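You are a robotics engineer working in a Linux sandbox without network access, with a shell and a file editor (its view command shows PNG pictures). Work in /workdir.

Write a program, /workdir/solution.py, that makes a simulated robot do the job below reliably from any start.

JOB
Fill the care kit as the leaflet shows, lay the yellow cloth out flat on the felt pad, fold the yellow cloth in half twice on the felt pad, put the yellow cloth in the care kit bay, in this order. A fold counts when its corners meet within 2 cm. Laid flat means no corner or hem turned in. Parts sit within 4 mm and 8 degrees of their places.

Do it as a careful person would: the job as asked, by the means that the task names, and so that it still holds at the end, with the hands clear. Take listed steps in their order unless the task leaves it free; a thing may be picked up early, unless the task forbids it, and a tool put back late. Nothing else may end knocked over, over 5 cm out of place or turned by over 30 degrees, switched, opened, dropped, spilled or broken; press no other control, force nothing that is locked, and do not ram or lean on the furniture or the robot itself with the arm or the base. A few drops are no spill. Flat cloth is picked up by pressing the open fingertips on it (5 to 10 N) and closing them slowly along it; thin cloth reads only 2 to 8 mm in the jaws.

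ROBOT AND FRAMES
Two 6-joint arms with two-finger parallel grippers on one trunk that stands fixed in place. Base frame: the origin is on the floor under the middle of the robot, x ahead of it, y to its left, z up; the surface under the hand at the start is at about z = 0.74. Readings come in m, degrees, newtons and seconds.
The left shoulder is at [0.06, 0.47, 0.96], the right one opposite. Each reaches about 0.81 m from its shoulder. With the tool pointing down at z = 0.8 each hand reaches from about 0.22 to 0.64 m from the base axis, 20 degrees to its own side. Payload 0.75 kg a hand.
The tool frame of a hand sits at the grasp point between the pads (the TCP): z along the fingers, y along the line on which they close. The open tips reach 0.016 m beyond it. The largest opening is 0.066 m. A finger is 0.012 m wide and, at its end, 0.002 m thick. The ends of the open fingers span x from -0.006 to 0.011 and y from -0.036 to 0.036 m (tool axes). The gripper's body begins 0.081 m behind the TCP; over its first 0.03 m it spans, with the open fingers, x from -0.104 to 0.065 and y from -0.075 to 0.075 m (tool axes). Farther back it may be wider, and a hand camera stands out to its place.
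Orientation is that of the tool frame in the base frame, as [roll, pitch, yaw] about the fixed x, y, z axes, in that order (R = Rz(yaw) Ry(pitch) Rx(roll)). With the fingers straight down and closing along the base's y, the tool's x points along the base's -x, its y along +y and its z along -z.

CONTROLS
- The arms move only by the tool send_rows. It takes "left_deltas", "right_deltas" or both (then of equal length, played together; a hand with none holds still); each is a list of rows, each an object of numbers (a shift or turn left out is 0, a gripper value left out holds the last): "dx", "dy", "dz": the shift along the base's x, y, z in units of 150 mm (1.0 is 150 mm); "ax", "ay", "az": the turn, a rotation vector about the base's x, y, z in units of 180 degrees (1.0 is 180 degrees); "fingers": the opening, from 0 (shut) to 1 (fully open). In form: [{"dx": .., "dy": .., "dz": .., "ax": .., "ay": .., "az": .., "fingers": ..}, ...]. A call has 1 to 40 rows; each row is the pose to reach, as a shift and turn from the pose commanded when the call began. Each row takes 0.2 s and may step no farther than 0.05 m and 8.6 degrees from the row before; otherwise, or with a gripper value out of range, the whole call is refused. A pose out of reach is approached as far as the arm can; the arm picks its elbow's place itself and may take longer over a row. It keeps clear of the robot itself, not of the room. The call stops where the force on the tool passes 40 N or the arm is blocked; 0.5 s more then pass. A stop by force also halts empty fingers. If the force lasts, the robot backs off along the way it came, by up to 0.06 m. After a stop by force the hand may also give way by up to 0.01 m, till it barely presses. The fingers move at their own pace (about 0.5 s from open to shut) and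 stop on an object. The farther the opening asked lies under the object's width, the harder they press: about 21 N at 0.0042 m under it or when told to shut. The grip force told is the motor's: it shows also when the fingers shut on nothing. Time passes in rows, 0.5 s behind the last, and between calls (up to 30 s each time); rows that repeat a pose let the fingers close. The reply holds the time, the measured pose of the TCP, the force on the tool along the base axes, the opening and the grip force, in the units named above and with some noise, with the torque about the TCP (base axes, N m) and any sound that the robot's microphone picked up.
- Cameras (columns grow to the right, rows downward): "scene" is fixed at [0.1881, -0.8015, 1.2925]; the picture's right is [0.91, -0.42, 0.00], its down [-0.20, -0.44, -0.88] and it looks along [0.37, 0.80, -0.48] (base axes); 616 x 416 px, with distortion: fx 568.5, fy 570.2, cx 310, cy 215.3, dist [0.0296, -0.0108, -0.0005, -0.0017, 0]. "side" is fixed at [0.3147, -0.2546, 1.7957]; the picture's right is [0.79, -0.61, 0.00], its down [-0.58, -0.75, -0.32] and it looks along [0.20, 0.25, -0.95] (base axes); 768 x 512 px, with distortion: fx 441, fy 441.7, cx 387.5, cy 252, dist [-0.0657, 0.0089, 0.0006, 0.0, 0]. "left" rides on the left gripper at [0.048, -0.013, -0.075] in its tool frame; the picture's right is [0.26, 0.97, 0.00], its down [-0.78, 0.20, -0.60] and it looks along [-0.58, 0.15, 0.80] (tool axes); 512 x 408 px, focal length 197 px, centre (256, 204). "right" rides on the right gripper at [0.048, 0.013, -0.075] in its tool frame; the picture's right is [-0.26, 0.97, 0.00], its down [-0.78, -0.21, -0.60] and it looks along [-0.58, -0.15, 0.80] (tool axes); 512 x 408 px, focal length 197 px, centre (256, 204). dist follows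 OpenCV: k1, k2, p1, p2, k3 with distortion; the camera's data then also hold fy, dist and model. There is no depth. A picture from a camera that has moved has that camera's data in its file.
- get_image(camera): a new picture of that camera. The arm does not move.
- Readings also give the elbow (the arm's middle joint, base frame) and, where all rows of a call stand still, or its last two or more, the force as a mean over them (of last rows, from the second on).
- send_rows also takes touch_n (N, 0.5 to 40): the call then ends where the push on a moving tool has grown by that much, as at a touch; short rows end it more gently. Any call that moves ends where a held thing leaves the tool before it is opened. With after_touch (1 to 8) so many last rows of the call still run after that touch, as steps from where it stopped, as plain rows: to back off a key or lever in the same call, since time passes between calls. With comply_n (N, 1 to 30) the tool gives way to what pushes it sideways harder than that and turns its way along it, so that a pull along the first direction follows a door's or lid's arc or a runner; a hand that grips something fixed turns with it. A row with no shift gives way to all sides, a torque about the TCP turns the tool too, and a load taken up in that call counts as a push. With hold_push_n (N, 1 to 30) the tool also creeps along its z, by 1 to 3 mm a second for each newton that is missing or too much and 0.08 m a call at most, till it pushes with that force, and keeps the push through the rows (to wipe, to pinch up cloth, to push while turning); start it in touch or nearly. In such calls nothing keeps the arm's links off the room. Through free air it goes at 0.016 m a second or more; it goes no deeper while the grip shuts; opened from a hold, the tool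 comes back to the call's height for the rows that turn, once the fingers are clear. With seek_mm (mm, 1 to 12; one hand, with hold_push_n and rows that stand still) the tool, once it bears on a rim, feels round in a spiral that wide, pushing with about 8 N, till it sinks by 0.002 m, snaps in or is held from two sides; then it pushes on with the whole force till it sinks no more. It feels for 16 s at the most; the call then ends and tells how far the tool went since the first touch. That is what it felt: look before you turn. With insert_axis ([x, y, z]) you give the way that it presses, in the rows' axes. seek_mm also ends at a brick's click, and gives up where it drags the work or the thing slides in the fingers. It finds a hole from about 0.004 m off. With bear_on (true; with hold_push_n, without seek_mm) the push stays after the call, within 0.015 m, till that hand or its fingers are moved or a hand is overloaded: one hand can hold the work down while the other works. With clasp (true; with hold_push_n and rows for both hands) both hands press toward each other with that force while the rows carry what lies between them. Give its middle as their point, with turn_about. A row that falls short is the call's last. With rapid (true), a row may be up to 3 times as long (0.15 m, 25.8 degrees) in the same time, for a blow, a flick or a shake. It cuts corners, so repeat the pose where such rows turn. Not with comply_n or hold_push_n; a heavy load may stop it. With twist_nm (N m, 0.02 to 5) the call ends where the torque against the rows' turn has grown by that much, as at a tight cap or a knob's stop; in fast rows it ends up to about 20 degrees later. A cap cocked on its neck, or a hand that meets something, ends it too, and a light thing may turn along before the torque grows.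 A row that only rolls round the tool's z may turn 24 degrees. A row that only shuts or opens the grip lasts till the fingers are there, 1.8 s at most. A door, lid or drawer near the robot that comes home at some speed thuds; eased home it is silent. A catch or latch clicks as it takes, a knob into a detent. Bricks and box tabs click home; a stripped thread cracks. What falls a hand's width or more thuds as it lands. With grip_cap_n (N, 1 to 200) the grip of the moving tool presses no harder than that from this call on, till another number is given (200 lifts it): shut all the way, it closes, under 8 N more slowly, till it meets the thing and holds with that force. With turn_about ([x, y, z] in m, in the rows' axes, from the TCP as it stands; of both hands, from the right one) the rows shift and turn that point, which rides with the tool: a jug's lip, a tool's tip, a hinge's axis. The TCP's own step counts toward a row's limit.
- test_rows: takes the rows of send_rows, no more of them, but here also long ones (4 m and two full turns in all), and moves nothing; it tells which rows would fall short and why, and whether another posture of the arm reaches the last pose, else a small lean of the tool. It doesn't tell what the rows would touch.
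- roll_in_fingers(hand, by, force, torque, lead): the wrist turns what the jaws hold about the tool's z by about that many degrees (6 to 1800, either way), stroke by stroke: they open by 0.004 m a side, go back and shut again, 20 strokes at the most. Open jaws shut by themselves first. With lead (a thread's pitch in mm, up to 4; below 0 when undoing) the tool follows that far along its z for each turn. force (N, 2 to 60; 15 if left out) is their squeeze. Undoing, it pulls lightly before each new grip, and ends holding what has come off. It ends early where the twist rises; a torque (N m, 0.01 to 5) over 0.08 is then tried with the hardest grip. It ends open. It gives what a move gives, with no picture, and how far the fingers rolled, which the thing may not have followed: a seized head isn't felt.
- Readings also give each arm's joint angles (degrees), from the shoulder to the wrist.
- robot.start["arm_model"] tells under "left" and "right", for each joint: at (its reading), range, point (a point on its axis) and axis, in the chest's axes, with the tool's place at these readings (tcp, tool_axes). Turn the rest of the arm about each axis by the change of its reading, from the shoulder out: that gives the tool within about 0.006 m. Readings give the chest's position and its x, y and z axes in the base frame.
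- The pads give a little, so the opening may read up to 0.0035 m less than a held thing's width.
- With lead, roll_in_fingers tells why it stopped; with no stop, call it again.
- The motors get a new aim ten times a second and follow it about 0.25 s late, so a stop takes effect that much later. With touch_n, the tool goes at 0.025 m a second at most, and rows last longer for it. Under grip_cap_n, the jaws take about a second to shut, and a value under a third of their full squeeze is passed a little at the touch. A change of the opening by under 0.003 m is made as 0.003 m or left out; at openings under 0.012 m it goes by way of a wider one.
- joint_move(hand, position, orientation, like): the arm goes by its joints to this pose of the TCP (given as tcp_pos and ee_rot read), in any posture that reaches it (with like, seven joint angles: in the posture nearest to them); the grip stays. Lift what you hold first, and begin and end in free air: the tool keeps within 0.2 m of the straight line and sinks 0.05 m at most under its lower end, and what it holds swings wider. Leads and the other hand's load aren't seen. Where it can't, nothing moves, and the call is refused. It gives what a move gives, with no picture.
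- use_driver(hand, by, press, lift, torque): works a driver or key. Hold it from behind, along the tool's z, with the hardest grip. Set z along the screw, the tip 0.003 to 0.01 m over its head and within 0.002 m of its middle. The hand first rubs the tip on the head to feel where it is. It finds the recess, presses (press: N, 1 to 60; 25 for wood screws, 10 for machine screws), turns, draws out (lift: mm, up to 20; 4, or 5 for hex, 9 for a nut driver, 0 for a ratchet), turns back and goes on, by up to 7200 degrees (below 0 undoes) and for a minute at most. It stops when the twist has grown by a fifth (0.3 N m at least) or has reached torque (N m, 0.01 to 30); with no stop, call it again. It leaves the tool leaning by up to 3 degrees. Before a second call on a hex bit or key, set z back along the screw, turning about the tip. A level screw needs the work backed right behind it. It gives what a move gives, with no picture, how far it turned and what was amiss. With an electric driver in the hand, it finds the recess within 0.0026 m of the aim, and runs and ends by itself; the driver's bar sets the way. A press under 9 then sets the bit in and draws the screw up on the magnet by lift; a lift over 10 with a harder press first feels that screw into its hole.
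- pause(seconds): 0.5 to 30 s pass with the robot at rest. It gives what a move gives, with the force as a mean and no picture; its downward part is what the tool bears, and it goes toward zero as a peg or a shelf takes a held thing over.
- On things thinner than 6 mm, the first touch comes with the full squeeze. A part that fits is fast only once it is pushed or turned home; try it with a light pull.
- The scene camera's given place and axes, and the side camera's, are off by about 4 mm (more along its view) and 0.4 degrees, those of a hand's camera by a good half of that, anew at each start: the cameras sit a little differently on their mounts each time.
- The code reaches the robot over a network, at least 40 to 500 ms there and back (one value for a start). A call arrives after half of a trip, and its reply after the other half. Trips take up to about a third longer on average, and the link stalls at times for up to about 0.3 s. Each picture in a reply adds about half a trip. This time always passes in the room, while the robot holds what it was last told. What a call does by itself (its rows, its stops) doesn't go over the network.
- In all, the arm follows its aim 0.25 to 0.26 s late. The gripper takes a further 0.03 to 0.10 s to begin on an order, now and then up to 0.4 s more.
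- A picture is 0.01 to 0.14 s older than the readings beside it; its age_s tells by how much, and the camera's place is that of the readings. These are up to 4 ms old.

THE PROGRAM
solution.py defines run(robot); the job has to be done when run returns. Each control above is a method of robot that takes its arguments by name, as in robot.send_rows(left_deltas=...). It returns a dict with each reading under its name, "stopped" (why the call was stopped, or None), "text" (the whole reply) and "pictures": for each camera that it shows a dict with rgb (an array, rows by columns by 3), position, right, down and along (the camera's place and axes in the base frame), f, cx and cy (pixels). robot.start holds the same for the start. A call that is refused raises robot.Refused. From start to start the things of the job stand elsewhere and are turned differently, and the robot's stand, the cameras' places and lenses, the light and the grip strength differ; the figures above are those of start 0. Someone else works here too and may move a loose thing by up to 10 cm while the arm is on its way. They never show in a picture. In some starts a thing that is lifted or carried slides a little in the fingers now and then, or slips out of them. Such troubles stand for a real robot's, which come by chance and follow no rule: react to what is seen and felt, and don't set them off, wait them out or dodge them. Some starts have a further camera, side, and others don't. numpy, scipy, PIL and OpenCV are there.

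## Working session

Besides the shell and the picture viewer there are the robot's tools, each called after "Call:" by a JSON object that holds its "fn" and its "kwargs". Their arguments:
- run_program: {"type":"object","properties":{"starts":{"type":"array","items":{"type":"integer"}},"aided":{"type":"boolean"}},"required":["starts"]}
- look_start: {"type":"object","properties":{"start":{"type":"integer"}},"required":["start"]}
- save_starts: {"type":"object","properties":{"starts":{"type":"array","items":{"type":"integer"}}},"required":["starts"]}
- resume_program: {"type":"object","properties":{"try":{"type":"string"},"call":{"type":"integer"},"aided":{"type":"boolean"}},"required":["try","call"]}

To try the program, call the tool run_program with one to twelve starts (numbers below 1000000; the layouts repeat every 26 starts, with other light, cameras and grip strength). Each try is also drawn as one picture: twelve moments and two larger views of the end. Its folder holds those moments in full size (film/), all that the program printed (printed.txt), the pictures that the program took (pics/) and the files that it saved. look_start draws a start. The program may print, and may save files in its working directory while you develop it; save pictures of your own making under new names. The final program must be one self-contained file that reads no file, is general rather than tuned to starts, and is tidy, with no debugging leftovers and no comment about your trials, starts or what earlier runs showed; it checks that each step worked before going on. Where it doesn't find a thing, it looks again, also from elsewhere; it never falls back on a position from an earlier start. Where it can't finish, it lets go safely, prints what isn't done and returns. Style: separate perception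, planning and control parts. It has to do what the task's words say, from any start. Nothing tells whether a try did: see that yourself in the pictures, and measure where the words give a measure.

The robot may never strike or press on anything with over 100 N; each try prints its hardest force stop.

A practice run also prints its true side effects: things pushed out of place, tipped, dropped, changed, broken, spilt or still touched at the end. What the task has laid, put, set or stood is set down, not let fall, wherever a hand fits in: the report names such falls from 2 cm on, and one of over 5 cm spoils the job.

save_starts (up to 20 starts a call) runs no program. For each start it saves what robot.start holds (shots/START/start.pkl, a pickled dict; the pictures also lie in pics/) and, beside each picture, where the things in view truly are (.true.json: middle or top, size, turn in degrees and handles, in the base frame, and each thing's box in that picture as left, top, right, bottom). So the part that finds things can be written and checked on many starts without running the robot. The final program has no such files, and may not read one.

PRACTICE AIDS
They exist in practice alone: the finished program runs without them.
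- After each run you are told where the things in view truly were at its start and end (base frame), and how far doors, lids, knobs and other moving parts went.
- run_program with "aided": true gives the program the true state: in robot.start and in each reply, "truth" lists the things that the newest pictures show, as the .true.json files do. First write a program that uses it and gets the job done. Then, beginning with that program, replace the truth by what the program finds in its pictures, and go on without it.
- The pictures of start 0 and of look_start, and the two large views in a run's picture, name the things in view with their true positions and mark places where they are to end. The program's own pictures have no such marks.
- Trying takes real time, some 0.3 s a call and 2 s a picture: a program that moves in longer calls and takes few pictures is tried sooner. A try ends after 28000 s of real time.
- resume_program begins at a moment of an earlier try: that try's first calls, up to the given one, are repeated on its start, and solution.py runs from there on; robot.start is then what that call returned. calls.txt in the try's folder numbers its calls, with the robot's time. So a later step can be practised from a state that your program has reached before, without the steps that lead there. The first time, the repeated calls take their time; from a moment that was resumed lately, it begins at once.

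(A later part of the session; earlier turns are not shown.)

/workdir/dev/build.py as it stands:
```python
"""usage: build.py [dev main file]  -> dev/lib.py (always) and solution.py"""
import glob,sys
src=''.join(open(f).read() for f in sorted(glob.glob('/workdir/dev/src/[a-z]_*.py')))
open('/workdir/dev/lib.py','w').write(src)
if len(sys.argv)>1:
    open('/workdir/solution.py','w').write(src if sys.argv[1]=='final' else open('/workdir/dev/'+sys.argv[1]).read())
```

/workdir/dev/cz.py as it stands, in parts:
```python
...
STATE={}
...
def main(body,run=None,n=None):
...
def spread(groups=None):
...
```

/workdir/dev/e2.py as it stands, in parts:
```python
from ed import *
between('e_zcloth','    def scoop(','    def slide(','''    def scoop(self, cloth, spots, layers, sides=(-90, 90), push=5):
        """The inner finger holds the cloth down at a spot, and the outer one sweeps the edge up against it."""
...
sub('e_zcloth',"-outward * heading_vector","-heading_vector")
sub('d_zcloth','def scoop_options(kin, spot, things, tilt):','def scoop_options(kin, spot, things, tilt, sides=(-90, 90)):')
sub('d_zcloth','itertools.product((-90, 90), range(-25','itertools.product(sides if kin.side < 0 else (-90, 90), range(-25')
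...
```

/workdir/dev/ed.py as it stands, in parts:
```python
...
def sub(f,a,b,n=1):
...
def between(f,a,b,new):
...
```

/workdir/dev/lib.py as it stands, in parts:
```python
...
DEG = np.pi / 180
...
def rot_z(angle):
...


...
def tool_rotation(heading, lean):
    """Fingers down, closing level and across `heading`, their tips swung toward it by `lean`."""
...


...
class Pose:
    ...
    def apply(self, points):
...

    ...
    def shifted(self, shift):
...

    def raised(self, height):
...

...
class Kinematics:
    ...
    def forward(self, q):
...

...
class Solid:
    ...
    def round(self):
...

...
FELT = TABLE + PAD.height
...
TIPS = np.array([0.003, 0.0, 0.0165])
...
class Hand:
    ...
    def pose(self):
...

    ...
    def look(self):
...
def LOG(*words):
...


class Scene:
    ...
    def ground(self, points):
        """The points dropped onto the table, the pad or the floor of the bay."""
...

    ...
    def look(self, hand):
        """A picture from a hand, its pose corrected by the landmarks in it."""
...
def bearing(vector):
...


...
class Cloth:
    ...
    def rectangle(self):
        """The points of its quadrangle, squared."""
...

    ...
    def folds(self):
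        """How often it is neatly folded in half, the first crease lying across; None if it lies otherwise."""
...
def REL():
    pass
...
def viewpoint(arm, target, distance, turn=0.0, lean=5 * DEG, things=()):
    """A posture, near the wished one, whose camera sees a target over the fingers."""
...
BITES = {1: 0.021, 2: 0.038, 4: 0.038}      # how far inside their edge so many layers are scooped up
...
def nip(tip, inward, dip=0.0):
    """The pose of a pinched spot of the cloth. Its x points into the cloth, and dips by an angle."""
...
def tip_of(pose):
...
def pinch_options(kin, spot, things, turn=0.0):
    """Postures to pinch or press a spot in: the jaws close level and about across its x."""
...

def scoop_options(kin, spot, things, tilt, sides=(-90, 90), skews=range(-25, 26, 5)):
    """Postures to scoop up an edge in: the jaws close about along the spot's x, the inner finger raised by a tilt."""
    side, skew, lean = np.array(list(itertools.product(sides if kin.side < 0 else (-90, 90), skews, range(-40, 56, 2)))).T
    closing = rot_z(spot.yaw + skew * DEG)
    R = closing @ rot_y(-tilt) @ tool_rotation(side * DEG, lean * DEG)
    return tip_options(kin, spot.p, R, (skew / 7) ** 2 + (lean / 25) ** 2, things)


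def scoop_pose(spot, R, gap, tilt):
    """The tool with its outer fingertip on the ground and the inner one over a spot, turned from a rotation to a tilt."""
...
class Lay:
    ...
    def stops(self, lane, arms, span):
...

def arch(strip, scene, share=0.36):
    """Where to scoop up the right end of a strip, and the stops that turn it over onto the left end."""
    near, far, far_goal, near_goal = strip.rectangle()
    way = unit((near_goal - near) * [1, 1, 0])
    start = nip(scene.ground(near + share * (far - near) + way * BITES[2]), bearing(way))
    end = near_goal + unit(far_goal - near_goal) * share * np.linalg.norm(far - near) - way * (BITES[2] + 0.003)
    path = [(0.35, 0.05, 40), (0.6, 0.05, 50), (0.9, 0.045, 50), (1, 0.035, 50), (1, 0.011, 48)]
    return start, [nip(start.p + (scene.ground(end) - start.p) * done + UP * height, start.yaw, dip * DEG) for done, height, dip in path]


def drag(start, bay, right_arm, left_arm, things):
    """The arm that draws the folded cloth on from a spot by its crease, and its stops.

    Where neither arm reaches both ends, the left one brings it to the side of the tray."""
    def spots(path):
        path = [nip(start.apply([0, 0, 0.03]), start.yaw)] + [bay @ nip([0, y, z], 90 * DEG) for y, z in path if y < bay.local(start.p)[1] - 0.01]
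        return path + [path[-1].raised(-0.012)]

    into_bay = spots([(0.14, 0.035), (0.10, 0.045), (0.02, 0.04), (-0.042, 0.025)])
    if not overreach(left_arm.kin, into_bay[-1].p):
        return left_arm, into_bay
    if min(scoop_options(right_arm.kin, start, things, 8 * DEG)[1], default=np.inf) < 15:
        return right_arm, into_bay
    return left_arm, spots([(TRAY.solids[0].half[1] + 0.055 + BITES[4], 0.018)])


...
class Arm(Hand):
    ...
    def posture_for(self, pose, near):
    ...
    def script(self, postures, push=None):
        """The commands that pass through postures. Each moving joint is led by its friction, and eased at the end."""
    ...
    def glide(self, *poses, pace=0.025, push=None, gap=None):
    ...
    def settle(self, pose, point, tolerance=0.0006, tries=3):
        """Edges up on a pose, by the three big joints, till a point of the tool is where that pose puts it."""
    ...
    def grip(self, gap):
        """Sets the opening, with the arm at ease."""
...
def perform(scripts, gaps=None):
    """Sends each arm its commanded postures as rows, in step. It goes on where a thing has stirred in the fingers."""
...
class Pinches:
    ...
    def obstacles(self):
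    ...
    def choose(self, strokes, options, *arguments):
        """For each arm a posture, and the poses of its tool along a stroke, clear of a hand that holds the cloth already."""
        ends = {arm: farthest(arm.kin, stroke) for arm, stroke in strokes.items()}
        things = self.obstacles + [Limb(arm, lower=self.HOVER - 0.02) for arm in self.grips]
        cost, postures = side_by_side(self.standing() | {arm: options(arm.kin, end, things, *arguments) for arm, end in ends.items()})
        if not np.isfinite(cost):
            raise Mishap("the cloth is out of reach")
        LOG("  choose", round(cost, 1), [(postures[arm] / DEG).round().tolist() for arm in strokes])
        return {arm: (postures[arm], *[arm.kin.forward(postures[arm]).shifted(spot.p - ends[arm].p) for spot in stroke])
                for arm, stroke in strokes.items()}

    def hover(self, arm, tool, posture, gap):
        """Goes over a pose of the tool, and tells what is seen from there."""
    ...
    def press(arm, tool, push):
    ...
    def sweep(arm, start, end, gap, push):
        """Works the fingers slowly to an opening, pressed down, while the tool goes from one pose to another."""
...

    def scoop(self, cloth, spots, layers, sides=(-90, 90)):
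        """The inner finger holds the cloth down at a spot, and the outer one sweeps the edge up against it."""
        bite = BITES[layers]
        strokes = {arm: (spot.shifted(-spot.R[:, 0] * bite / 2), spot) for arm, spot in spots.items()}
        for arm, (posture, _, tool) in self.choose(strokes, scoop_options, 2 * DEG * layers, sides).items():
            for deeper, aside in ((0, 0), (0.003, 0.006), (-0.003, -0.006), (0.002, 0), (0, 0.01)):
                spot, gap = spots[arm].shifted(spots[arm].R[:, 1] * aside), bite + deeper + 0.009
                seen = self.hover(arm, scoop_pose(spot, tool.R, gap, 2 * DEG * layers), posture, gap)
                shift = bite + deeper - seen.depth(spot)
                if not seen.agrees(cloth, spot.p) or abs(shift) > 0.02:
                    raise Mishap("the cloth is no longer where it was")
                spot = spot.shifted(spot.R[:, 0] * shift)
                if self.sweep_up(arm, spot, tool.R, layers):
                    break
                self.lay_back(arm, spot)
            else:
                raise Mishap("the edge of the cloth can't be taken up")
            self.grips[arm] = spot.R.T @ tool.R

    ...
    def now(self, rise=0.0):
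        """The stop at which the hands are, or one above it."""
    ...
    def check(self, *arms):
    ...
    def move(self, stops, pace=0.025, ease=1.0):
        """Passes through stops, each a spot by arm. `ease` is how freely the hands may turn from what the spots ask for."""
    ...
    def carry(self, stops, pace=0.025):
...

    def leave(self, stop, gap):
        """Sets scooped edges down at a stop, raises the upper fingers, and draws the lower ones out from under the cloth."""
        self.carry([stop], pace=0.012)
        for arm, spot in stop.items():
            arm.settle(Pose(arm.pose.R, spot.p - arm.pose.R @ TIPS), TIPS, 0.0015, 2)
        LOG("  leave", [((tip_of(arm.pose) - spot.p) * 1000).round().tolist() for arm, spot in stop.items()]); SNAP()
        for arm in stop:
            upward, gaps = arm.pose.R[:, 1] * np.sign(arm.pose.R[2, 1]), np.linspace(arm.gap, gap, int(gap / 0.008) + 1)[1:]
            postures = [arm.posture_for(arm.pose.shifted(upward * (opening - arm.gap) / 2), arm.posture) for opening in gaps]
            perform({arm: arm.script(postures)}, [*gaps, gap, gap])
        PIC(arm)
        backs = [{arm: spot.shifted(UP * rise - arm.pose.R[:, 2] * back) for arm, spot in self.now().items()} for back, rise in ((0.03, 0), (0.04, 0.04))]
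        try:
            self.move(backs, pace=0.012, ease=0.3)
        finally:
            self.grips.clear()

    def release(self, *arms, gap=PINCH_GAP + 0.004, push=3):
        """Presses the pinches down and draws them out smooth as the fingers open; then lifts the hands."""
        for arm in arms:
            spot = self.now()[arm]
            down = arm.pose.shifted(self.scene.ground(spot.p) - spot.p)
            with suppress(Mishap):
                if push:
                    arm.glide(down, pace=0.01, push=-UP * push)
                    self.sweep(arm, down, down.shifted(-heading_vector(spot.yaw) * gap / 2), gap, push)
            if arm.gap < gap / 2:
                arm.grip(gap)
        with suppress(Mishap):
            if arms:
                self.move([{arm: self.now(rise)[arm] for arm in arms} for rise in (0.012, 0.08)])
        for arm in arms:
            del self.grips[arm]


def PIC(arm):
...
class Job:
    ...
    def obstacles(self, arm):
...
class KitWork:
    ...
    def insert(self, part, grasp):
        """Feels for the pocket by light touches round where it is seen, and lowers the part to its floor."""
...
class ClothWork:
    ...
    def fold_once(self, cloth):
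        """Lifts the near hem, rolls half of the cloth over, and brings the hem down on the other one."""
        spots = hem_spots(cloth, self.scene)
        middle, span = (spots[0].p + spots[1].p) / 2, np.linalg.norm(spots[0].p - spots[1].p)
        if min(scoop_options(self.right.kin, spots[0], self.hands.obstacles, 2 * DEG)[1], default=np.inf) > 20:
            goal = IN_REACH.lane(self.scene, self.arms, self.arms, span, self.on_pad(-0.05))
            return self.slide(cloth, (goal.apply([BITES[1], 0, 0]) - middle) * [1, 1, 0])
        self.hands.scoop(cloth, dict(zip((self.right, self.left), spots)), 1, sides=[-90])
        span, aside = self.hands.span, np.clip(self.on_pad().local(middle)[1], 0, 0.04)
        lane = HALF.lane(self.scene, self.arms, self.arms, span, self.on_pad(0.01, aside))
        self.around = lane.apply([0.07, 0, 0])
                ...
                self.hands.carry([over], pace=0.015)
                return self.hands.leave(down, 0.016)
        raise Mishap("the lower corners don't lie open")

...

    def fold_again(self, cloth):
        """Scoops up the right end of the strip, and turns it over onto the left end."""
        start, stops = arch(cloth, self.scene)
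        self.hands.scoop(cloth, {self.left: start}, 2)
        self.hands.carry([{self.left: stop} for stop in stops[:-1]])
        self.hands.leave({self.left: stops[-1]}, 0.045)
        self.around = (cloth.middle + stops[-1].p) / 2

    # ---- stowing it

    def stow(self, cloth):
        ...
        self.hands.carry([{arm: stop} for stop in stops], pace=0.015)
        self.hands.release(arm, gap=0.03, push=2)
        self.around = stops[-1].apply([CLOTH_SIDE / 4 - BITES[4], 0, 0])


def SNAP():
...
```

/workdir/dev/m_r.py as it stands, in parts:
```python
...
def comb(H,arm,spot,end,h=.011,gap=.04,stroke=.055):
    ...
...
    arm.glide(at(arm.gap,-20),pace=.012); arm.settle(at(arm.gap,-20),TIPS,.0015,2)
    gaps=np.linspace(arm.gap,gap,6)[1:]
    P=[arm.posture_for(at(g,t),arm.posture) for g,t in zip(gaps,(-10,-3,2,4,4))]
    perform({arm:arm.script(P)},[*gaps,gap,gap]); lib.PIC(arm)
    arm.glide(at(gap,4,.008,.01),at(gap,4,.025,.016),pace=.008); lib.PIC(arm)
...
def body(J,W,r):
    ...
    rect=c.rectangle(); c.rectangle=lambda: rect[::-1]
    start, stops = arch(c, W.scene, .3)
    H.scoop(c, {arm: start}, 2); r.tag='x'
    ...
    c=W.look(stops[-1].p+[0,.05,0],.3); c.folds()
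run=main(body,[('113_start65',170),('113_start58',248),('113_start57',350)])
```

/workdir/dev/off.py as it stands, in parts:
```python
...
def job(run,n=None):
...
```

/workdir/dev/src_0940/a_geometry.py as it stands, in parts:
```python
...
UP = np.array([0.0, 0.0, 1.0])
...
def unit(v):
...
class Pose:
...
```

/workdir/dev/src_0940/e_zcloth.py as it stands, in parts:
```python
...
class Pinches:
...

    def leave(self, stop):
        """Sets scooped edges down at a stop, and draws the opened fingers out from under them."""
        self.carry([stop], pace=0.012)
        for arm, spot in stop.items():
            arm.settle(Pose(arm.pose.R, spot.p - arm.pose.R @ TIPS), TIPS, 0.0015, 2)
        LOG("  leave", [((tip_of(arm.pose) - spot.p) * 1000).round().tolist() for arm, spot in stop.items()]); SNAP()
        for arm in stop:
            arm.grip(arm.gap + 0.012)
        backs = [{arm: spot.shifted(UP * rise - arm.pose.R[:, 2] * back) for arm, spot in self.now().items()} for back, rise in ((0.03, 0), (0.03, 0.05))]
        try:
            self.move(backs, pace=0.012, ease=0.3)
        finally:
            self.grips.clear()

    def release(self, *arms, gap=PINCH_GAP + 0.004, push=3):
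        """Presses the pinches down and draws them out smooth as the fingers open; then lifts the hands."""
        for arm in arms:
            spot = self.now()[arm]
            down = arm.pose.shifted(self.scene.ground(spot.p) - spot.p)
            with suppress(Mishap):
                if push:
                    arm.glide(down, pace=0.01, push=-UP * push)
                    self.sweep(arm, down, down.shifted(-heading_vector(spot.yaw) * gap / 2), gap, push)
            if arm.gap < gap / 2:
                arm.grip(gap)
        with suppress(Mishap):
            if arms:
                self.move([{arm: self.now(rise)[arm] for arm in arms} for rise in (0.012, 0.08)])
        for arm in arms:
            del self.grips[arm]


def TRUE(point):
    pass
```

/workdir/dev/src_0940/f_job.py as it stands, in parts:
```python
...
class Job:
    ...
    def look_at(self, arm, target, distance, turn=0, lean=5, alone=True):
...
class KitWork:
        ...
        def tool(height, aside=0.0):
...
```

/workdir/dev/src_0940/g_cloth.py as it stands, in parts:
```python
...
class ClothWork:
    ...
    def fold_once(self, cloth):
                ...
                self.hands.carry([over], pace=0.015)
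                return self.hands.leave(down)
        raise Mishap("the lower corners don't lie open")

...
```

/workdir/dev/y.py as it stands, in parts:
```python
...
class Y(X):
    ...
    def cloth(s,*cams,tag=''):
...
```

View /workdir/view/a.png

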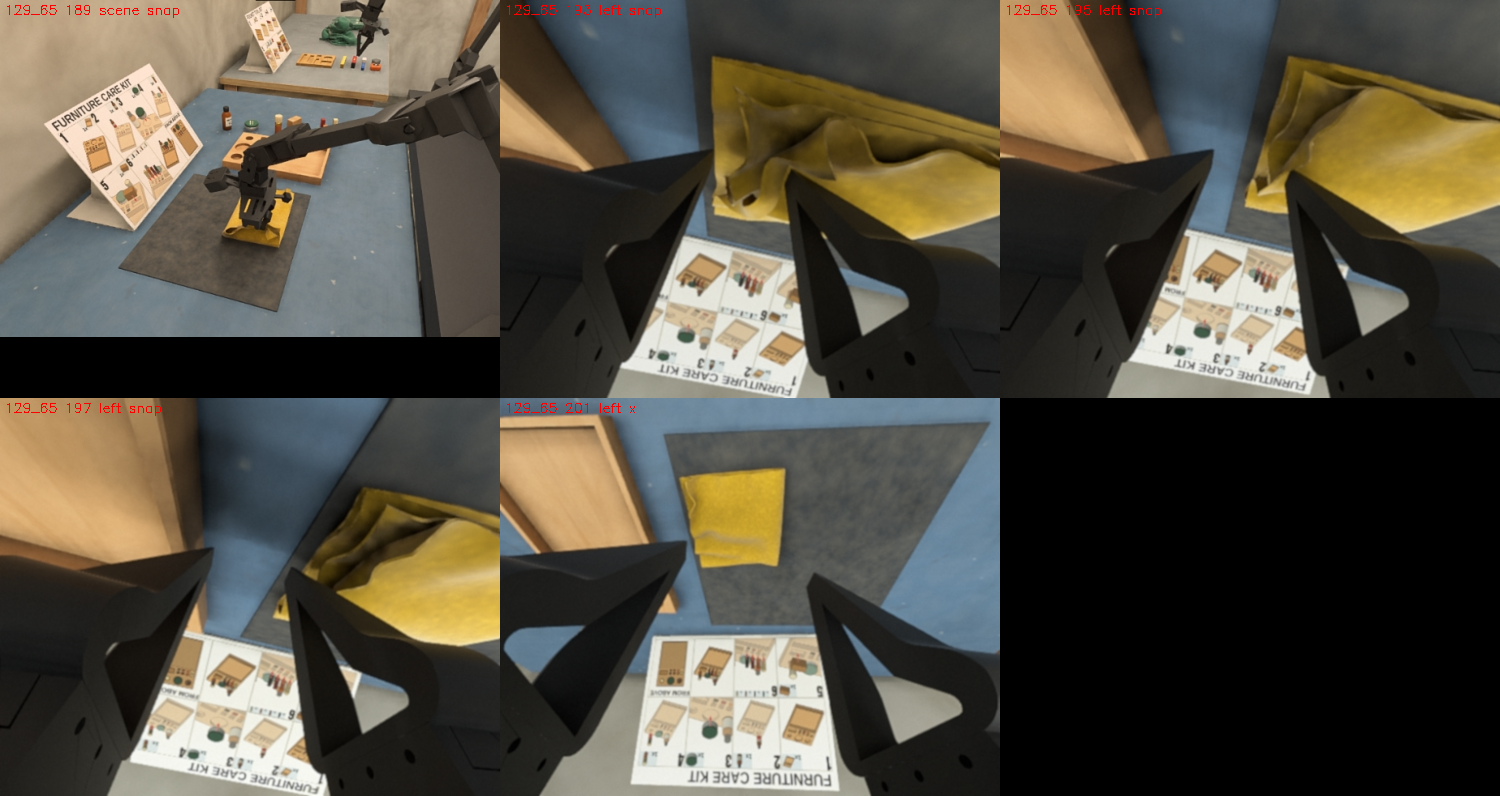

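```bash
cd /workdir/dev; python - <<'EOF'
s=open('m_r.py').read()
b=s.index("run=main")
s=s[:b]+'''    def peep():
        p=np.array([.51,.06,.75]); R=rot_z(-10*DEG)@tool_rotation(0,0)
        J.look_at(arm,p,.13,-60,45); lib.LOG('peep',lib.REL())
    peep()
    def pat(x,y,stroke=0,push=2):
        spot=nip([x,y,FELT+.004],0)
        P,C=pinch_options(arm.kin,spot.shifted([0,-stroke,0]),[]); q=P[np.argmin(C)]; tool=arm.kin.forward(q).shifted([0,stroke,0])
        H.hover(arm,tool,q,.02); H.press(arm,tool,push); lib.PIC(arm)
        if stroke: arm.glide(tool.shifted([0,-stroke,.002]),pace=.008)
        arm.glide(arm.pose.raised(.05)); lib.PIC(arm)
    pat(.497,.058); peep()
    pat(.52,.058); 
    pat(.497,.075,.04,0); peep()
'''+s[b:]
s=s.replace("; lib.PIC(arm)\n    arm.glide(at","\n    arm.glide(at")
open('m_r.py','w').write(s)
EOF
grep -n "def look_at" -A22 src/f_job.py; python build.py m_r.py
```

```text
44:    def look_at(self, arm, target, distance, turn=0, lean=5, alone=True):
45-        if alone:
46-            self.park(self.other(arm))
47-        posture = viewpoint(arm, np.array(target), distance, turn * DEG, lean * DEG, self.obstacles(arm))
48-        if posture is None:
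49-            raise Mishap("there is no place to look from")
50-        self.travel(arm, posture)
51-        if arm.gap < OPENING - 0.002 and not arm.held:
52-            arm.grip(OPENING)
53-        return self.look(arm)
54-
55-    def look(self, arm):
56-        """A view past what the hand holds."""
57-        view = self.scene.look(arm)
58-        for part in arm.load:
59-            view.paint(view.clear, part.pose.apply(part.shape.corners), 0, margin=4)
60-        return view
61-
62-    def find_landmark(self, name, arm, targets):
63-        for turn, target in itertools.product((0, 40), targets):
64-            if self.scene.find_landmark(name, arm, self.look_at(arm, [*target, TABLE], 0.38, turn)):
65-                return self.scene.things[name].pose.p
66-        raise Mishap(f"the {name} is not found")
```

```bash
cd /workdir/dev; cat > t70.py <<'EOF'
from off import *
J,L=job('113_start65',170)
arm=J.left
for a in ((.13,-60,45),(.13,0,45),(.15,-30,45),(.15,-45,50),(.13,20,50)):
    q=viewpoint(arm,np.array([.51,.06,.75]),a[0],a[1]*DEG,a[2]*DEG,J.obstacles(arm)); print(a,q is not None and (arm.kin.forward(q).p.round(3),arm.kin.forward(q).apply([.048,-.013,-.075]).round(3)))
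for x,y,s in ((.497,.058,0),(.52,.058,0),(.497,.075,.04)):
    P,C=pinch_options(arm.kin,nip([x,y-s,.747],0),[]); q=P[np.argmin(C)]; print(arm.kin.forward(q).R.round(2).tolist())
EOF
PYTHONPATH=.:$PYTHONPATH python t70.py
```

```text
(0.13, -60, 45) (array([0.512, 0.089, 0.875]), array([0.502, 0.155, 0.935]))
(0.13, 0, 45) (array([0.49 , 0.08 , 0.875]), array([0.432, 0.115, 0.935]))
(0.15, -30, 45) (array([0.481, 0.149, 0.88 ]), array([0.444, 0.223, 0.914]))
(0.15, -45, 50) (array([0.497, 0.152, 0.88 ]), array([0.473, 0.232, 0.914]))
(0.13, 20, 50) (array([0.484, 0.072, 0.875]), array([0.418, 0.085, 0.935]))
[[-0.99, 0.0, 0.14], [-0.0, 1.0, 0.0], [-0.14, 0.0, -0.99]]
[[-0.97, -0.0, 0.24], [0.0, 1.0, -0.0], [-0.24, -0.0, -0.97]]
[[-0.97, 0.0, 0.24], [0.0, 1.0, 0.0], [-0.24, 0.0, -0.97]]
```

Call:
{"fn": "resume_program", "kwargs": {"try": "113_start65", "call": 170, "aided": true}}

```text
start 65: the program ran to its end; ended at 439 s after 67 calls; force stops 0; side effects: none; picture: runs/130_start65/film.png
truly, at the start (base frame, m): care kit tray middle [0.561, -0.123, 0.753], turned -91.0 degrees; small oil bottle middle [0.792, -0.271, 0.783], turned -71.0 degrees; beeswax tin middle [0.707, -0.3, 0.752], turned -73.0 degrees; round wax dauber middle [0.603, -0.283, 0.776], turned -112.0 degrees; cork rubbing block middle [0.562, -0.363, 0.756], turned -119.0 degrees; cream filler stick middle [0.415, -0.337, 0.774], turned -74.0 degrees; orange filler stick middle [0.441, -0.277, 0.774], turned -74.0 degrees; red filler stick middle [0.455, -0.325, 0.774], turned -74.0 degrees; black filler stick middle [0.401, -0.289, 0.774], turned -74.0 degrees; yellow cloth middle [0.59, 0.24, 0.763], its own corners [[0.555, 0.229, 0.744], [0.61, 0.159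, 0.744], [0.53, 0.21, 0.769], [0.662, 0.332, 0.748]], 20% lying open; felt pad top [0.605, 0.215, 0.743], turned -90.0 degrees; care kit bay top [0.507, -0.122, 0.746], turned -91.0 degrees; orange pocket tape middle [0.298, -1.11, 0.753], turned -90.0 degrees
truly, at the end (base frame, m): care kit tray middle [0.561, -0.123, 0.753], turned -91.0 degrees; small oil bottle middle [0.792, -0.271, 0.783], turned -71.0 degrees; beeswax tin middle [0.707, -0.3, 0.752], turned -73.0 degrees; round wax dauber middle [0.603, -0.283, 0.776], turned -112.0 degrees; cork rubbing block middle [0.562, -0.363, 0.756], turned -119.0 degrees; cream filler stick middle [0.415, -0.337, 0.774], turned -74.0 degrees; orange filler stick middle [0.441, -0.277, 0.774], turned -74.0 degrees; red filler stick middle [0.455, -0.325, 0.774], turned -74.0 degrees; black filler stick middle [0.401, -0.289, 0.774], turned -74.0 degrees; yellow cloth middle [0.535, 0.089, 0.748], its own corners [[0.475, 0.035, 0.744], [0.488, 0.036, 0.76], [0.477, 0.006, 0.741], [0.475, 0.023, 0.743]], 28% lying open; felt pad top [0.605, 0.215, 0.743], turned -90.0 degrees; care kit bay top [0.507, -0.122, 0.746], turned -91.0 degrees; wax stick block middle [0.428, -0.307, 0.749], turned -74.0 degrees; leaflet middle [0.911, 0.087, 0.873], turned -88.0 degrees
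real 165 sim 438.7 calls 237 pics 19
```

```bash
cd /workdir; R=$(ls runs | tail -1); cat runs/$R/log.txt | cut -c1-250; cd dev; CROP=0:240,90:420 python raw.py last x,snap 4 400
```

```text
   reg left tray r0 sup 0.88 n 139 chi 14.6
shape 0.513 [147. 293.] [140, 296, 136, 280] 0.94 [0.5, 0.6, 0.9, 1.3] [[1, -6], [133, -11], [141, 17], [6, -1]] (0.51, [[0, 0, 0], [-11, 275, 0], [-18, 260, 6], [8, 7, 17]], [18, 20, 255, 261, 269, 275])
  choose 0.0 [[22.0, 43.0, 85.0, 5.0, 51.0, 21.0]]
  felt 1.5 2.0
  scoop left [0.5 6.3] [2.8 3.1 1.5] gap 0.0027
  lifted 0.0027 [0, 0, 0, 0, 0, 0, 0, 0, 1, 1, 1, 1]
  snap [[509.0, 234.0, 786.0], [380.0, -472.0, 982.0]] [[476, 39, 744], [484, 261, 781], [462, 244, 810], [484, 46, 761]] 0.0027 0.0143
[[-0.86, 0.05, 0.5], [0.05, 1.0, -0.03], [-0.5, -0.0, -0.87]]
  pic [520.0, 1.0, 766.0] [[475, 39, 744], [489, 76, 783], [471, 40, 754], [476, 38, 746]] 0.0399
shape 0.266 [146. 147.] [134, 145, 146, 144] 0.97 [0.4, 1.2, 0.6, 0.5] [[2, -9], [135, -7], [127, 100], [-19, 98]] (0.26, [[0, 0, 0], [14, 37, 39], [-4, 1, 10], [1, -1, 2]], [2, 10, 11, 50, 55, 56])
   reg left tray r0 sup 0.78 n 182 chi 1.1
peep (0.26, [[0, 0, 0], [14, 37, 39], [-4, 1, 10], [1, -1, 2]], [2, 10, 11, 50, 55, 56])
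   reg left tray r0 sup 0.70 n 35 chi 0.6
  pic [497.0, 58.0, 748.0] [[475, 39, 744], [487, 71, 749], [471, 38, 750], [473, 38, 746]] 0.0201
  pic [496.0, 59.0, 795.0] [[475, 39, 744], [487, 73, 764], [471, 38, 752], [473, 38, 745]] 0.0201
peep (0.26, [[0, 0, 0], [12, 34, 20], [-4, -1, 8], [-2, -1, 1]], [2, 7, 9, 40, 41, 42])
   reg left tray r0 sup 0.76 n 83 chi 0.9
  pic [519.0, 57.0, 749.0] [[475, 39, 744], [488, 73, 764], [471, 38, 752], [473, 38, 745]] 0.0199
  pic [520.0, 57.0, 799.0] [[475, 39, 744], [487, 73, 765], [470, 38, 752], [473, 38, 745]] 0.0199
   reg left tray r0 sup 0.64 n 45 chi 1.7
  pic [497.0, 74.0, 751.0] [[475, 39, 744], [485, 71, 748], [470, 39, 751], [472, 38, 746]] 0.0199
  pic [499.0, 35.0, 801.0] [[475, 35, 744], [488, 36, 760], [477, 6, 741], [475, 23, 743]] 0.0199
peep (0.28, [[0, 0, 0], [13, 1, 16], [2, -29, -3], [0, -12, -1]], [12, 17, 21, 25, 29, 37])
ck 237
```

View /workdir/view/a.png

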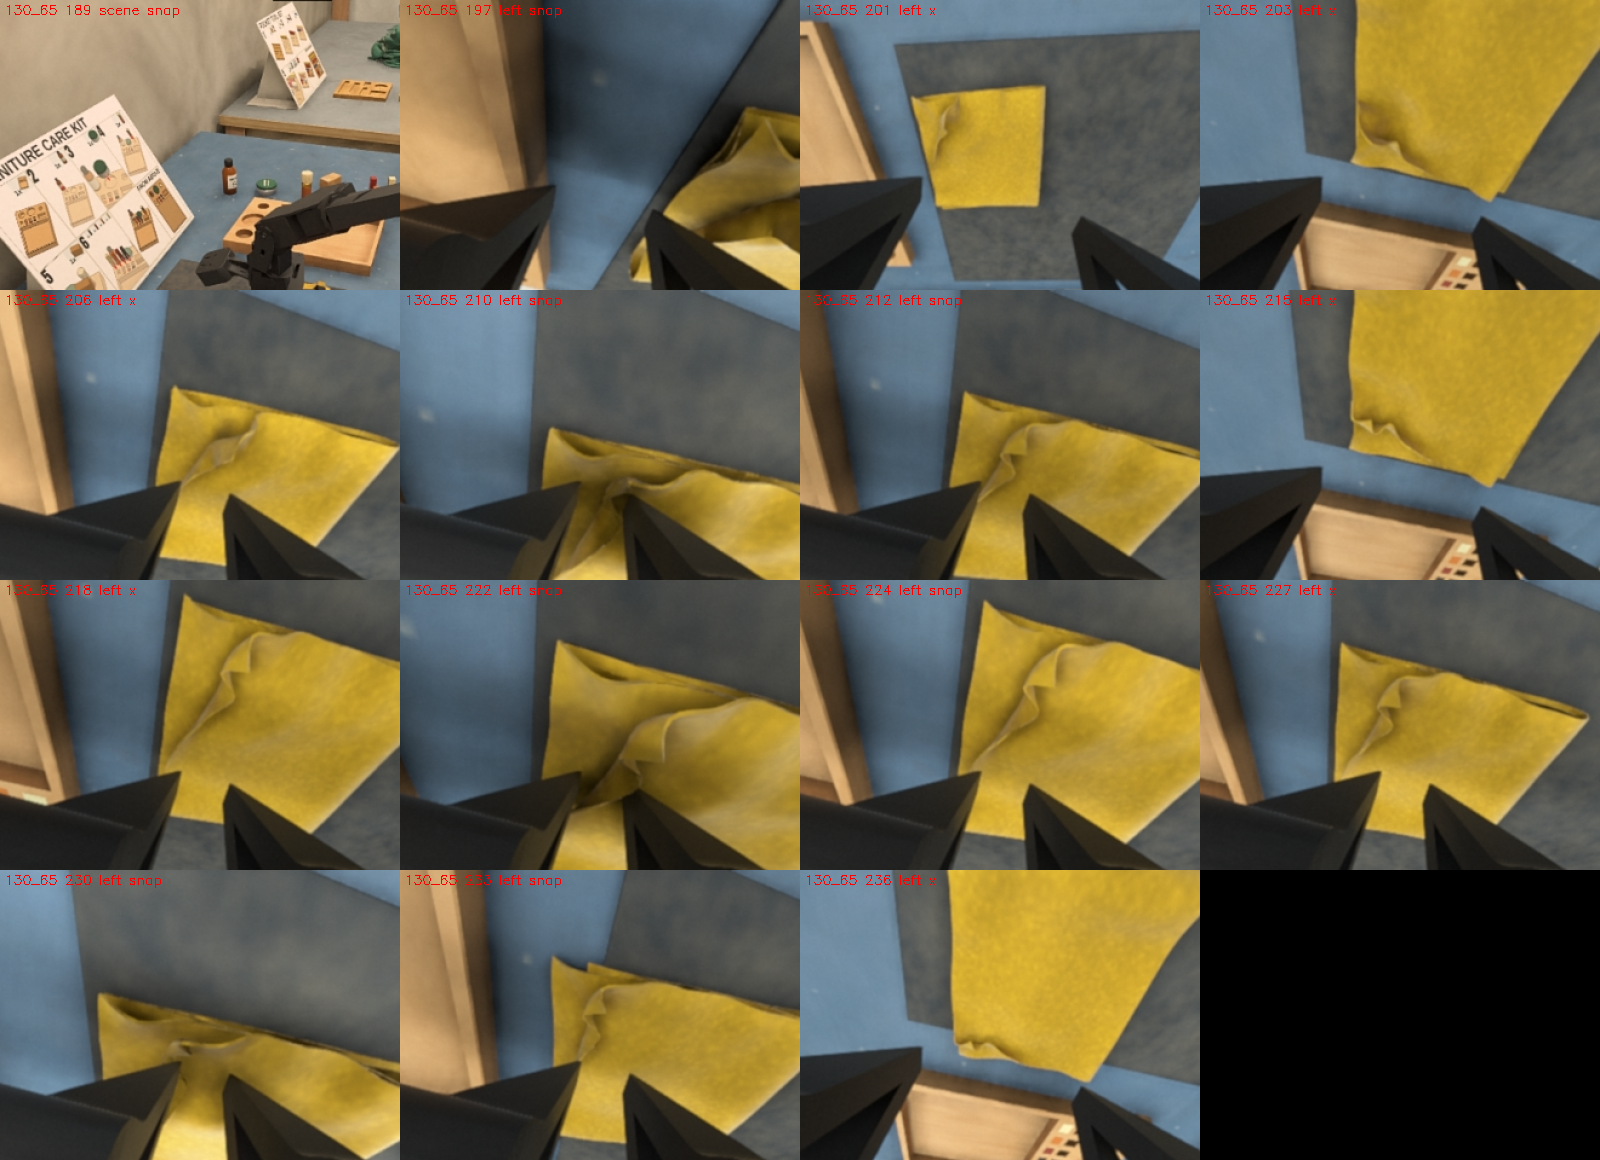

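```bash
cd /workdir/dev; python - <<'EOF'
s=open('m_r.py').read()
a=s.index("    def peep():"); b=s.index("run=main")
s=s[:a]+'''    def spread(x,y,push=3,gap=.062):
        spot=nip([x,y,FELT+.004],-np.pi/2)
        P,C=scoop_options(arm.kin,spot.shifted([0,-.04,0]),[],0); q=P[np.argmin(C)]; R=arm.kin.forward(q).R
        at=lambda g,t: scoop_pose(spot.shifted([0,-g,0]),R,g,t*DEG)
        H.hover(arm,at(.006,0),q,.006); H.press(arm,at(.006,8),push); lib.PIC(arm)
        H.sweep(arm,at(.006,8),at(gap,2),gap,push); lib.PIC(arm)
        arm.glide(arm.pose.raised(.05)); lib.PIC(arm)
    spread(.49,.103)
    c=W.look(stops[-1].p+[0,.05,0],.3); c.folds()
'''+s[b:]
s=s.replace("arch(c, W.scene, .3)","arch(c, W.scene, .16)")
open('m_r.py','w').write(s)
EOF
python build.py m_r.py; cat m_r.py
```

```text
import sys; sys.path.insert(0,'/workdir/dev')
from cz import *
STATE['real']=400
def comb(H,arm,spot,end,h=.011,gap=.04,stroke=.055):
    way=heading_vector(spot.yaw); outer=end.copy(); outer[2]=FELT+h
    P,C=scoop_options(arm.kin,nip(outer+way*(stroke+gap/2),spot.yaw),[],0); Rs=arm.kin.chain(P)[2]
    R=Rs[np.argmin(C+1e3*(Rs[:,:,1]@arm.pose.R[:,1]<0))]; LOG(R.round(2).tolist())
    at=lambda g,t,s=0,a=0: scoop_pose(Pose(rot_z(spot.yaw),outer+way*(g+s)+[0,0,a]),R,g,t*DEG)
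    arm.glide(at(arm.gap,-20),pace=.012); arm.settle(at(arm.gap,-20),TIPS,.0015,2)
    gaps=np.linspace(arm.gap,gap,6)[1:]
    P=[arm.posture_for(at(g,t),arm.posture) for g,t in zip(gaps,(-10,-3,2,4,4))]
    perform({arm:arm.script(P)},[*gaps,gap,gap])
    arm.glide(at(gap,4,.008,.01),at(gap,4,.025,.016),pace=.008)
    arm.glide(at(gap,4,stroke,.01),pace=.008); lib.PIC(arm)
    arm.glide(arm.pose.raised(.04)); H.grips.clear()
def body(J,W,r):
    c=W.look(W.around,.3); c.folds(); H=W.hands; arm=J.left
    rect=c.rectangle(); c.rectangle=lambda: rect[::-1]
    start, stops = arch(c, W.scene, .16)
    H.scoop(c, {arm: start}, 2); r.tag='x'
    H.carry([{arm: s} for s in stops[:-1]])
    comb(H,arm,start,stops[-1].p)
    c=W.look(stops[-1].p+[0,.05,0],.3); c.folds()
    def spread(x,y,push=3,gap=.062):
        spot=nip([x,y,FELT+.004],-np.pi/2)
        P,C=scoop_options(arm.kin,spot.shifted([0,-.04,0]),[],0); q=P[np.argmin(C)]; R=arm.kin.forward(q).R
        at=lambda g,t: scoop_pose(spot.shifted([0,-g,0]),R,g,t*DEG)
        H.hover(arm,at(.006,0),q,.006); H.press(arm,at(.006,8),push); lib.PIC(arm)
        H.sweep(arm,at(.006,8),at(gap,2),gap,push); lib.PIC(arm)
        arm.glide(arm.pose.raised(.05)); lib.PIC(arm)
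    spread(.49,.103)
    c=W.look(stops[-1].p+[0,.05,0],.3); c.folds()
run=main(body,[('113_start65',170),('113_start58',248),('113_start57',350)])
```

Call:
{"fn": "resume_program", "kwargs": {"try": "113_start65", "call": 170, "aided": true}}

```text
start 65: the program ran to its end; ended at 403 s after 43 calls; force stops 0; side effects: none; picture: runs/131_start65/film.png
truly, at the start (base frame, m): care kit tray middle [0.561, -0.123, 0.753], turned -91.0 degrees; small oil bottle middle [0.792, -0.271, 0.783], turned -71.0 degrees; beeswax tin middle [0.707, -0.3, 0.752], turned -73.0 degrees; round wax dauber middle [0.603, -0.283, 0.776], turned -112.0 degrees; cork rubbing block middle [0.562, -0.363, 0.756], turned -119.0 degrees; cream filler stick middle [0.415, -0.337, 0.774], turned -74.0 degrees; orange filler stick middle [0.441, -0.277, 0.774], turned -74.0 degrees; red filler stick middle [0.455, -0.325, 0.774], turned -74.0 degrees; black filler stick middle [0.401, -0.289, 0.774], turned -74.0 degrees; yellow cloth middle [0.59, 0.24, 0.763], its own corners [[0.555, 0.229, 0.744], [0.61, 0.159, 0.744], [0.53, 0.21, 0.769], [0.662, 0.332, 0.748]], 20% lying open; felt pad top [0.605, 0.215, 0.743], turned -90.0 degrees; care kit bay top [0.507, -0.122, 0.746], turned -91.0 degrees; orange pocket tape middle [0.298, -1.11, 0.753], turned -90.0 degrees
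truly, at the end (base frame, m): care kit tray middle [0.561, -0.123, 0.753], turned -91.0 degrees; small oil bottle middle [0.792, -0.271, 0.783], turned -71.0 degrees; beeswax tin middle [0.707, -0.3, 0.752], turned -73.0 degrees; round wax dauber middle [0.603, -0.283, 0.776], turned -112.0 degrees; cork rubbing block middle [0.562, -0.363, 0.756], turned -119.0 degrees; cream filler stick middle [0.415, -0.337, 0.774], turned -74.0 degrees; orange filler stick middle [0.441, -0.277, 0.774], turned -74.0 degrees; red filler stick middle [0.455, -0.325, 0.774], turned -74.0 degrees; black filler stick middle [0.401, -0.289, 0.774], turned -74.0 degrees; yellow cloth middle [0.533, 0.108, 0.749], its own corners [[0.475, 0.038, 0.744], [0.465, 0.057, 0.758], [0.473, 0.04, 0.751], [0.476, 0.04, 0.746]], 26% lying open; felt pad top [0.605, 0.215, 0.743], turned -90.0 degrees; care kit bay top [0.507, -0.122, 0.746], turned -91.0 degrees; wax stick block middle [0.428, -0.307, 0.749], turned -74.0 degrees
real 127 sim 402.4 calls 213 pics 12
```

```bash
cd /workdir; R=$(ls runs | tail -1); cat runs/$R/log.txt | cut -c1-250; cd dev; CROP=0:240,90:420 python raw.py last x,snap 4 400
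```

```text
   reg left tray r0 sup 0.84 n 134 chi 30.6
   reg left pad r0 sup 0.91 n 90 chi 11.4
shape 0.512 [146. 294.] [139, 296, 136, 280] 0.93 [0.5, 0.5, 0.9, 1.2] [[1, -6], [132, -11], [140, 18], [5, -1]] (0.51, [[0, 0, 0], [-11, 275, 0], [-18, 260, 6], [8, 7, 17]], [18, 20, 255, 261, 269, 275])
  choose 0.0 [[23.0, 40.0, 90.0, 5.0, 48.0, 21.0]]
  felt 2.3 2.0
  scoop left [1.3 7.1] [3.6 3.9 2. ] gap 0.0032
  lifted 0.0031 [0, 0, 0, 0, 0, 0, 0, 0, 0, 0, 0, 0]
  snap [[492.0, 234.0, 785.0], [380.0, -471.0, 983.0]] [[476, 39, 744], [472, 238, 784], [468, 236, 812], [484, 46, 761]] 0.0031 0.0143
[[-0.9, -0.04, 0.44], [-0.03, 1.0, 0.02], [-0.44, 0.0, -0.9]]
  pic [499.0, 1.0, 765.0] [[476, 38, 744], [468, 73, 768], [472, 41, 753], [478, 40, 747]] 0.0405
   reg left tray r0 sup 0.77 n 109 chi 0.6
shape 0.26 [147. 145.] [142, 139, 146, 141] 0.96 [0.4, 0.7, 0.6, 0.6] [[1, -4], [140, -4], [147, 102], [0, 101]] (0.26, [[0, 0, 0], [-8, 35, 24], [-4, 3, 9], [2, 2, 3]], [4, 9, 10, 36, 40, 43])
   reg left tray r0 sup 0.53 n 39 chi 1.0
  pic [492.0, 99.0, 749.0] [[475, 38, 744], [468, 76, 769], [471, 42, 753], [477, 40, 747]] 0.0054
  pic [492.0, 73.0, 750.0] [[475, 38, 744], [466, 57, 756], [475, 39, 747], [476, 40, 746]] 0.0622
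  pic [493.0, 74.0, 799.0] [[475, 38, 744], [465, 57, 758], [473, 40, 751], [476, 40, 746]] 0.0621
shape 0.263 [150. 144.] [139, 138, 146, 142] 0.96 [1.3, 0.5, 0.5, 0.6] [[4, -5], [142, -2], [150, 118], [4, 117]] (0.26, [[0, 0, 0], [-10, 19, 14], [-2, 2, 7], [1, 2, 2]], [3, 6, 8, 20, 24, 26])
ck 213
```

View /workdir/view/a.png

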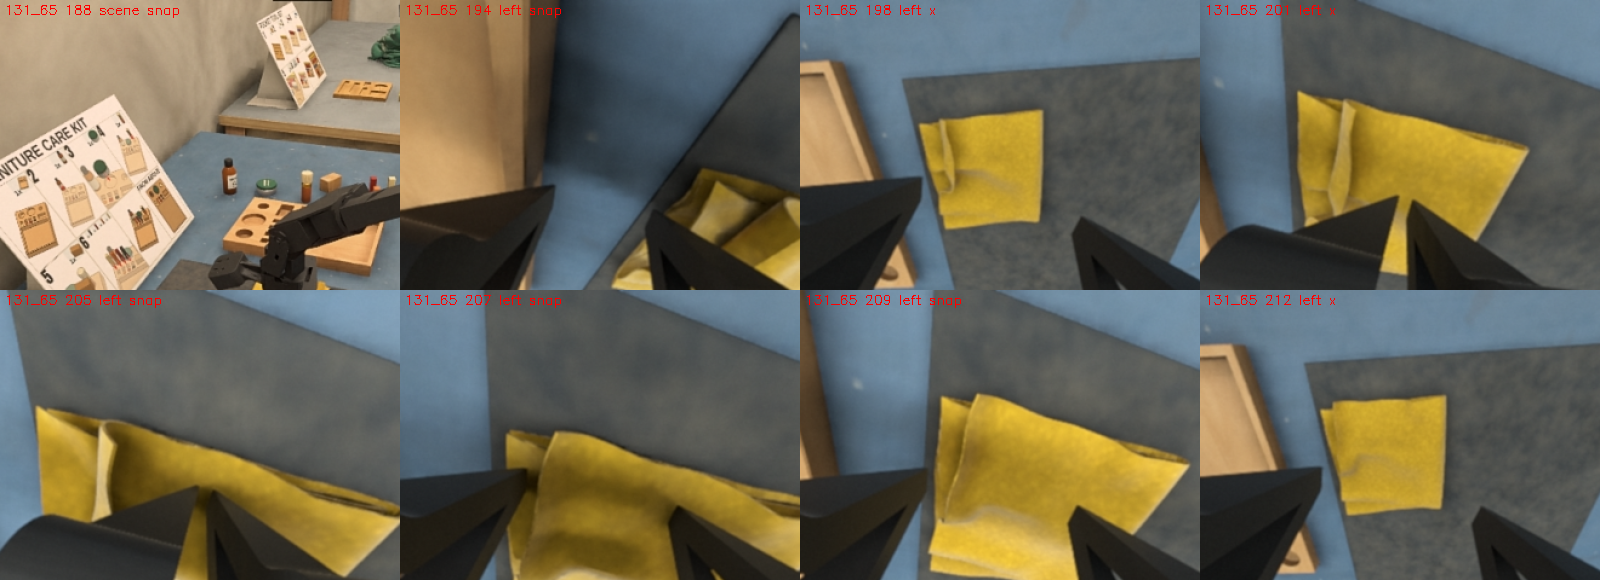

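```bash
cd /workdir/dev; cat > e.py <<'EOF'
from ed import *
between('e_zcloth',"    def leave(self, stop, gap):","    def release(",'''    def leave(self, stop):
        """Sets scooped edges down at a stop, and draws the opened fingers out from under them."""
        self.carry([stop], pace=0.012)
        for arm, spot in stop.items():
            arm.settle(Pose(arm.pose.R, spot.p - arm.pose.R @ TIPS), TIPS, 0.0015, 2)
        LOG("  leave", [((tip_of(arm.pose) - spot.p) * 1000).round().tolist() for arm, spot in stop.items()]); SNAP()
        for arm in stop:
            arm.grip(arm.gap + 0.014)
        backs = [{arm: spot.shifted(UP * rise - arm.pose.R[:, 2] * back) for arm, spot in self.now().items()} for back, rise in ((0.03, 0), (0.03, 0.05))]
        try:
            self.move(backs, pace=0.012, ease=0.3)
        finally:
            self.grips.clear()

    def comb(self, arm, spot, gap=0.04):
        """Sets an end that is turned over down at a spot, opens the jaws ahead of it, and tips its standing edge forward."""
        def tool(opening, tilt, ahead=0.0, rise=0.0):
            return scoop_pose(spot.shifted(spot.R @ [opening + ahead, 0, rise]), R, opening, tilt * DEG)

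        side = -90 * np.sign(arm.pose.R[:, 1] @ spot.R[:, 0])
        R = self.choose({arm: (spot, spot.shifted(0.075 * spot.R[:, 0]))}, scoop_options, 0, {arm.kin: [side]})[arm][1].R
        arm.glide(tool(arm.gap, -20), pace=0.012)
        arm.settle(tool(arm.gap, -20), TIPS, 0.0015, 2)
        self.check(arm)
        gaps = np.linspace(arm.gap, gap, 6)[1:]
        postures = [arm.posture_for(tool(opening, tilt), arm.posture) for opening, tilt in zip(gaps, (-10, -3, 2, 4, 4))]
        perform({arm: arm.script(postures)}, [*gaps, gap, gap])
        del self.grips[arm]
        arm.glide(tool(gap, 4, 0.008, 0.008), tool(gap, 4, 0.025, 0.011), tool(gap, 4, 0.045, 0.008), pace=0.008)
        arm.glide(arm.pose.raised(0.04))
        PIC(arm)

    def smooth(self, arm, spot, pull=0.0, push=3):
        """One finger holds the top layer down at a spot while the other strokes it out along the spot's x; then they pull it on."""
        posture, tool, _ = self.choose({arm: (spot, spot.shifted(0.06 * spot.R[:, 0]))}, scoop_options, 0)[arm]
        shut, wide = (scoop_pose(spot.shifted(spot.R[:, 0] * gap), tool.R, gap, tilt * DEG) for gap, tilt in ((0.006, 8), (0.062, 2)))
        self.hover(arm, shut, posture, 0.006)
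        self.press(arm, shut, push)
        self.sweep(arm, shut, wide, 0.062, push)
        PIC(arm)
        arm.glide(wide.shifted(spot.R[:, 0] * pull), pace=0.006, push=-UP * push)
        arm.glide(arm.pose.raised(0.01), arm.pose.raised(0.05))
        PIC(arm)

''')
sub('e_zcloth',"for arm in self.grips]\n        cost, postures","for arm in self.grips if arm not in strokes]\n        cost, postures")
sub('e_zcloth',"def scoop(self, cloth, spots, layers, sides=(-90, 90)):","def scoop(self, cloth, spots, layers, sides=None):")
between('d_zcloth',"def scoop_options(","    closing = rot_z",'''def scoop_options(kin, spot, things, tilt, sides=None):
    """Postures to scoop up an edge in: the jaws close about along the spot's x, the inner finger raised by a tilt.

    `sides` may tell, by the arms' kinematics, which way round a hand is to be."""
    side, skew, lean = np.array(list(itertools.product((sides or {}).get(kin, (-90, 90)), range(-25, 26, 5), range(-40, 56, 2)))).T
''')
sub('g_cloth',"sides=[-90])","sides={self.left.kin: [-90]})")
sub('g_cloth',"self.hands.leave(down, 0.016)","self.hands.leave(down)")
between('g_cloth',"    def fold_again(","    # ---- stowing",'''    def fold_again(self, cloth):
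        """Scoops up the right end of the strip, turns it over onto the left end, and smooths it out."""
        start, stops, end = arch(cloth, self.scene)
        self.hands.scoop(cloth, {self.left: start}, 2)
        self.around = (cloth.middle + end.p) / 2
        self.hands.carry([{self.left: stop} for stop in stops])
        self.hands.comb(self.left, end.raised(0.011))
        self.hands.smooth(self.left, end.shifted(end.R @ [-0.025, 0, 0.004]), pull=0.013)

''')
between('d_zcloth',"def arch(","def drag(",'''def arch(strip, scene, inset=0.026):
    """Where to scoop up the right end of a strip, the stops that turn it over onto the left end, and where that spot lands."""
    near, far, far_goal, near_goal = strip.rectangle()
    way = unit((near_goal - near) * [1, 1, 0])
    start = nip(scene.ground(near + unit(far - near) * inset + way * BITES[2]), bearing(way))
    end = nip(scene.ground(near_goal + unit(far_goal - near_goal) * inset - way * BITES[2]), bearing(way))
    path = [(0.35, 0.05, 40), (0.6, 0.05, 50), (0.9, 0.045, 50), (1, 0.035, 45)]
    return start, [nip(start.p + (end.p - start.p) * done + UP * height, start.yaw, dip * DEG) for done, height, dip in path], end


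''')
sub('d_zcloth',"(0.02, 0.04), (-0.042, 0.025)])","(0.02, 0.04), (-0.028, 0.025)])")
sub('g_cloth',"self.hands.release(arm, gap=0.03, push=2)","self.hands.release(arm, gap=BITES[4] + 0.004, push=2)")
EOF
PYTHONPATH=. python e.py; cat > m_r.py <<'EOF'
import sys; sys.path.insert(0,'/workdir/dev')
from cz import *
STATE['real']=400
def body(J,W,r):
    c=W.look(W.around,.3); c.folds()
    rect=c.rectangle(); c.rectangle=lambda: rect[::-1]
    W.fold_again(c); r.tag='x'
    c=W.look(W.around,.3); c.folds()
run=main(body,[('113_start65',170),('113_start58',248),('113_start57',350)])
EOF
python build.py m_r.py; grep -n "class Kin" -A12 src/a_geometry.py | head -30
```

```text
116:class Kinematics:
117-    """One arm: waist, shoulder, elbow and a spherical wrist. Joint values are its readings in radians."""
118-
119-    JOINTS = [0, 1, 3, 4, 5, 6]
120-    REACH = 0.600
121-    INWARD = 78 * DEG                          # beyond this the forearm meets the trunk
122-    EASY = np.array([0, 0, 0, 0, 1.0, 0])      # picks the posture with the wrist bent downward
123-
124-    def __init__(self, model, chest):
125-        points = np.array(model["point"]) + chest
126-        self.side = float(np.sign(model["axis"][0][2]))
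127-        self.shoulder = points[1]
128-        upper = points[3] - points[1]
```

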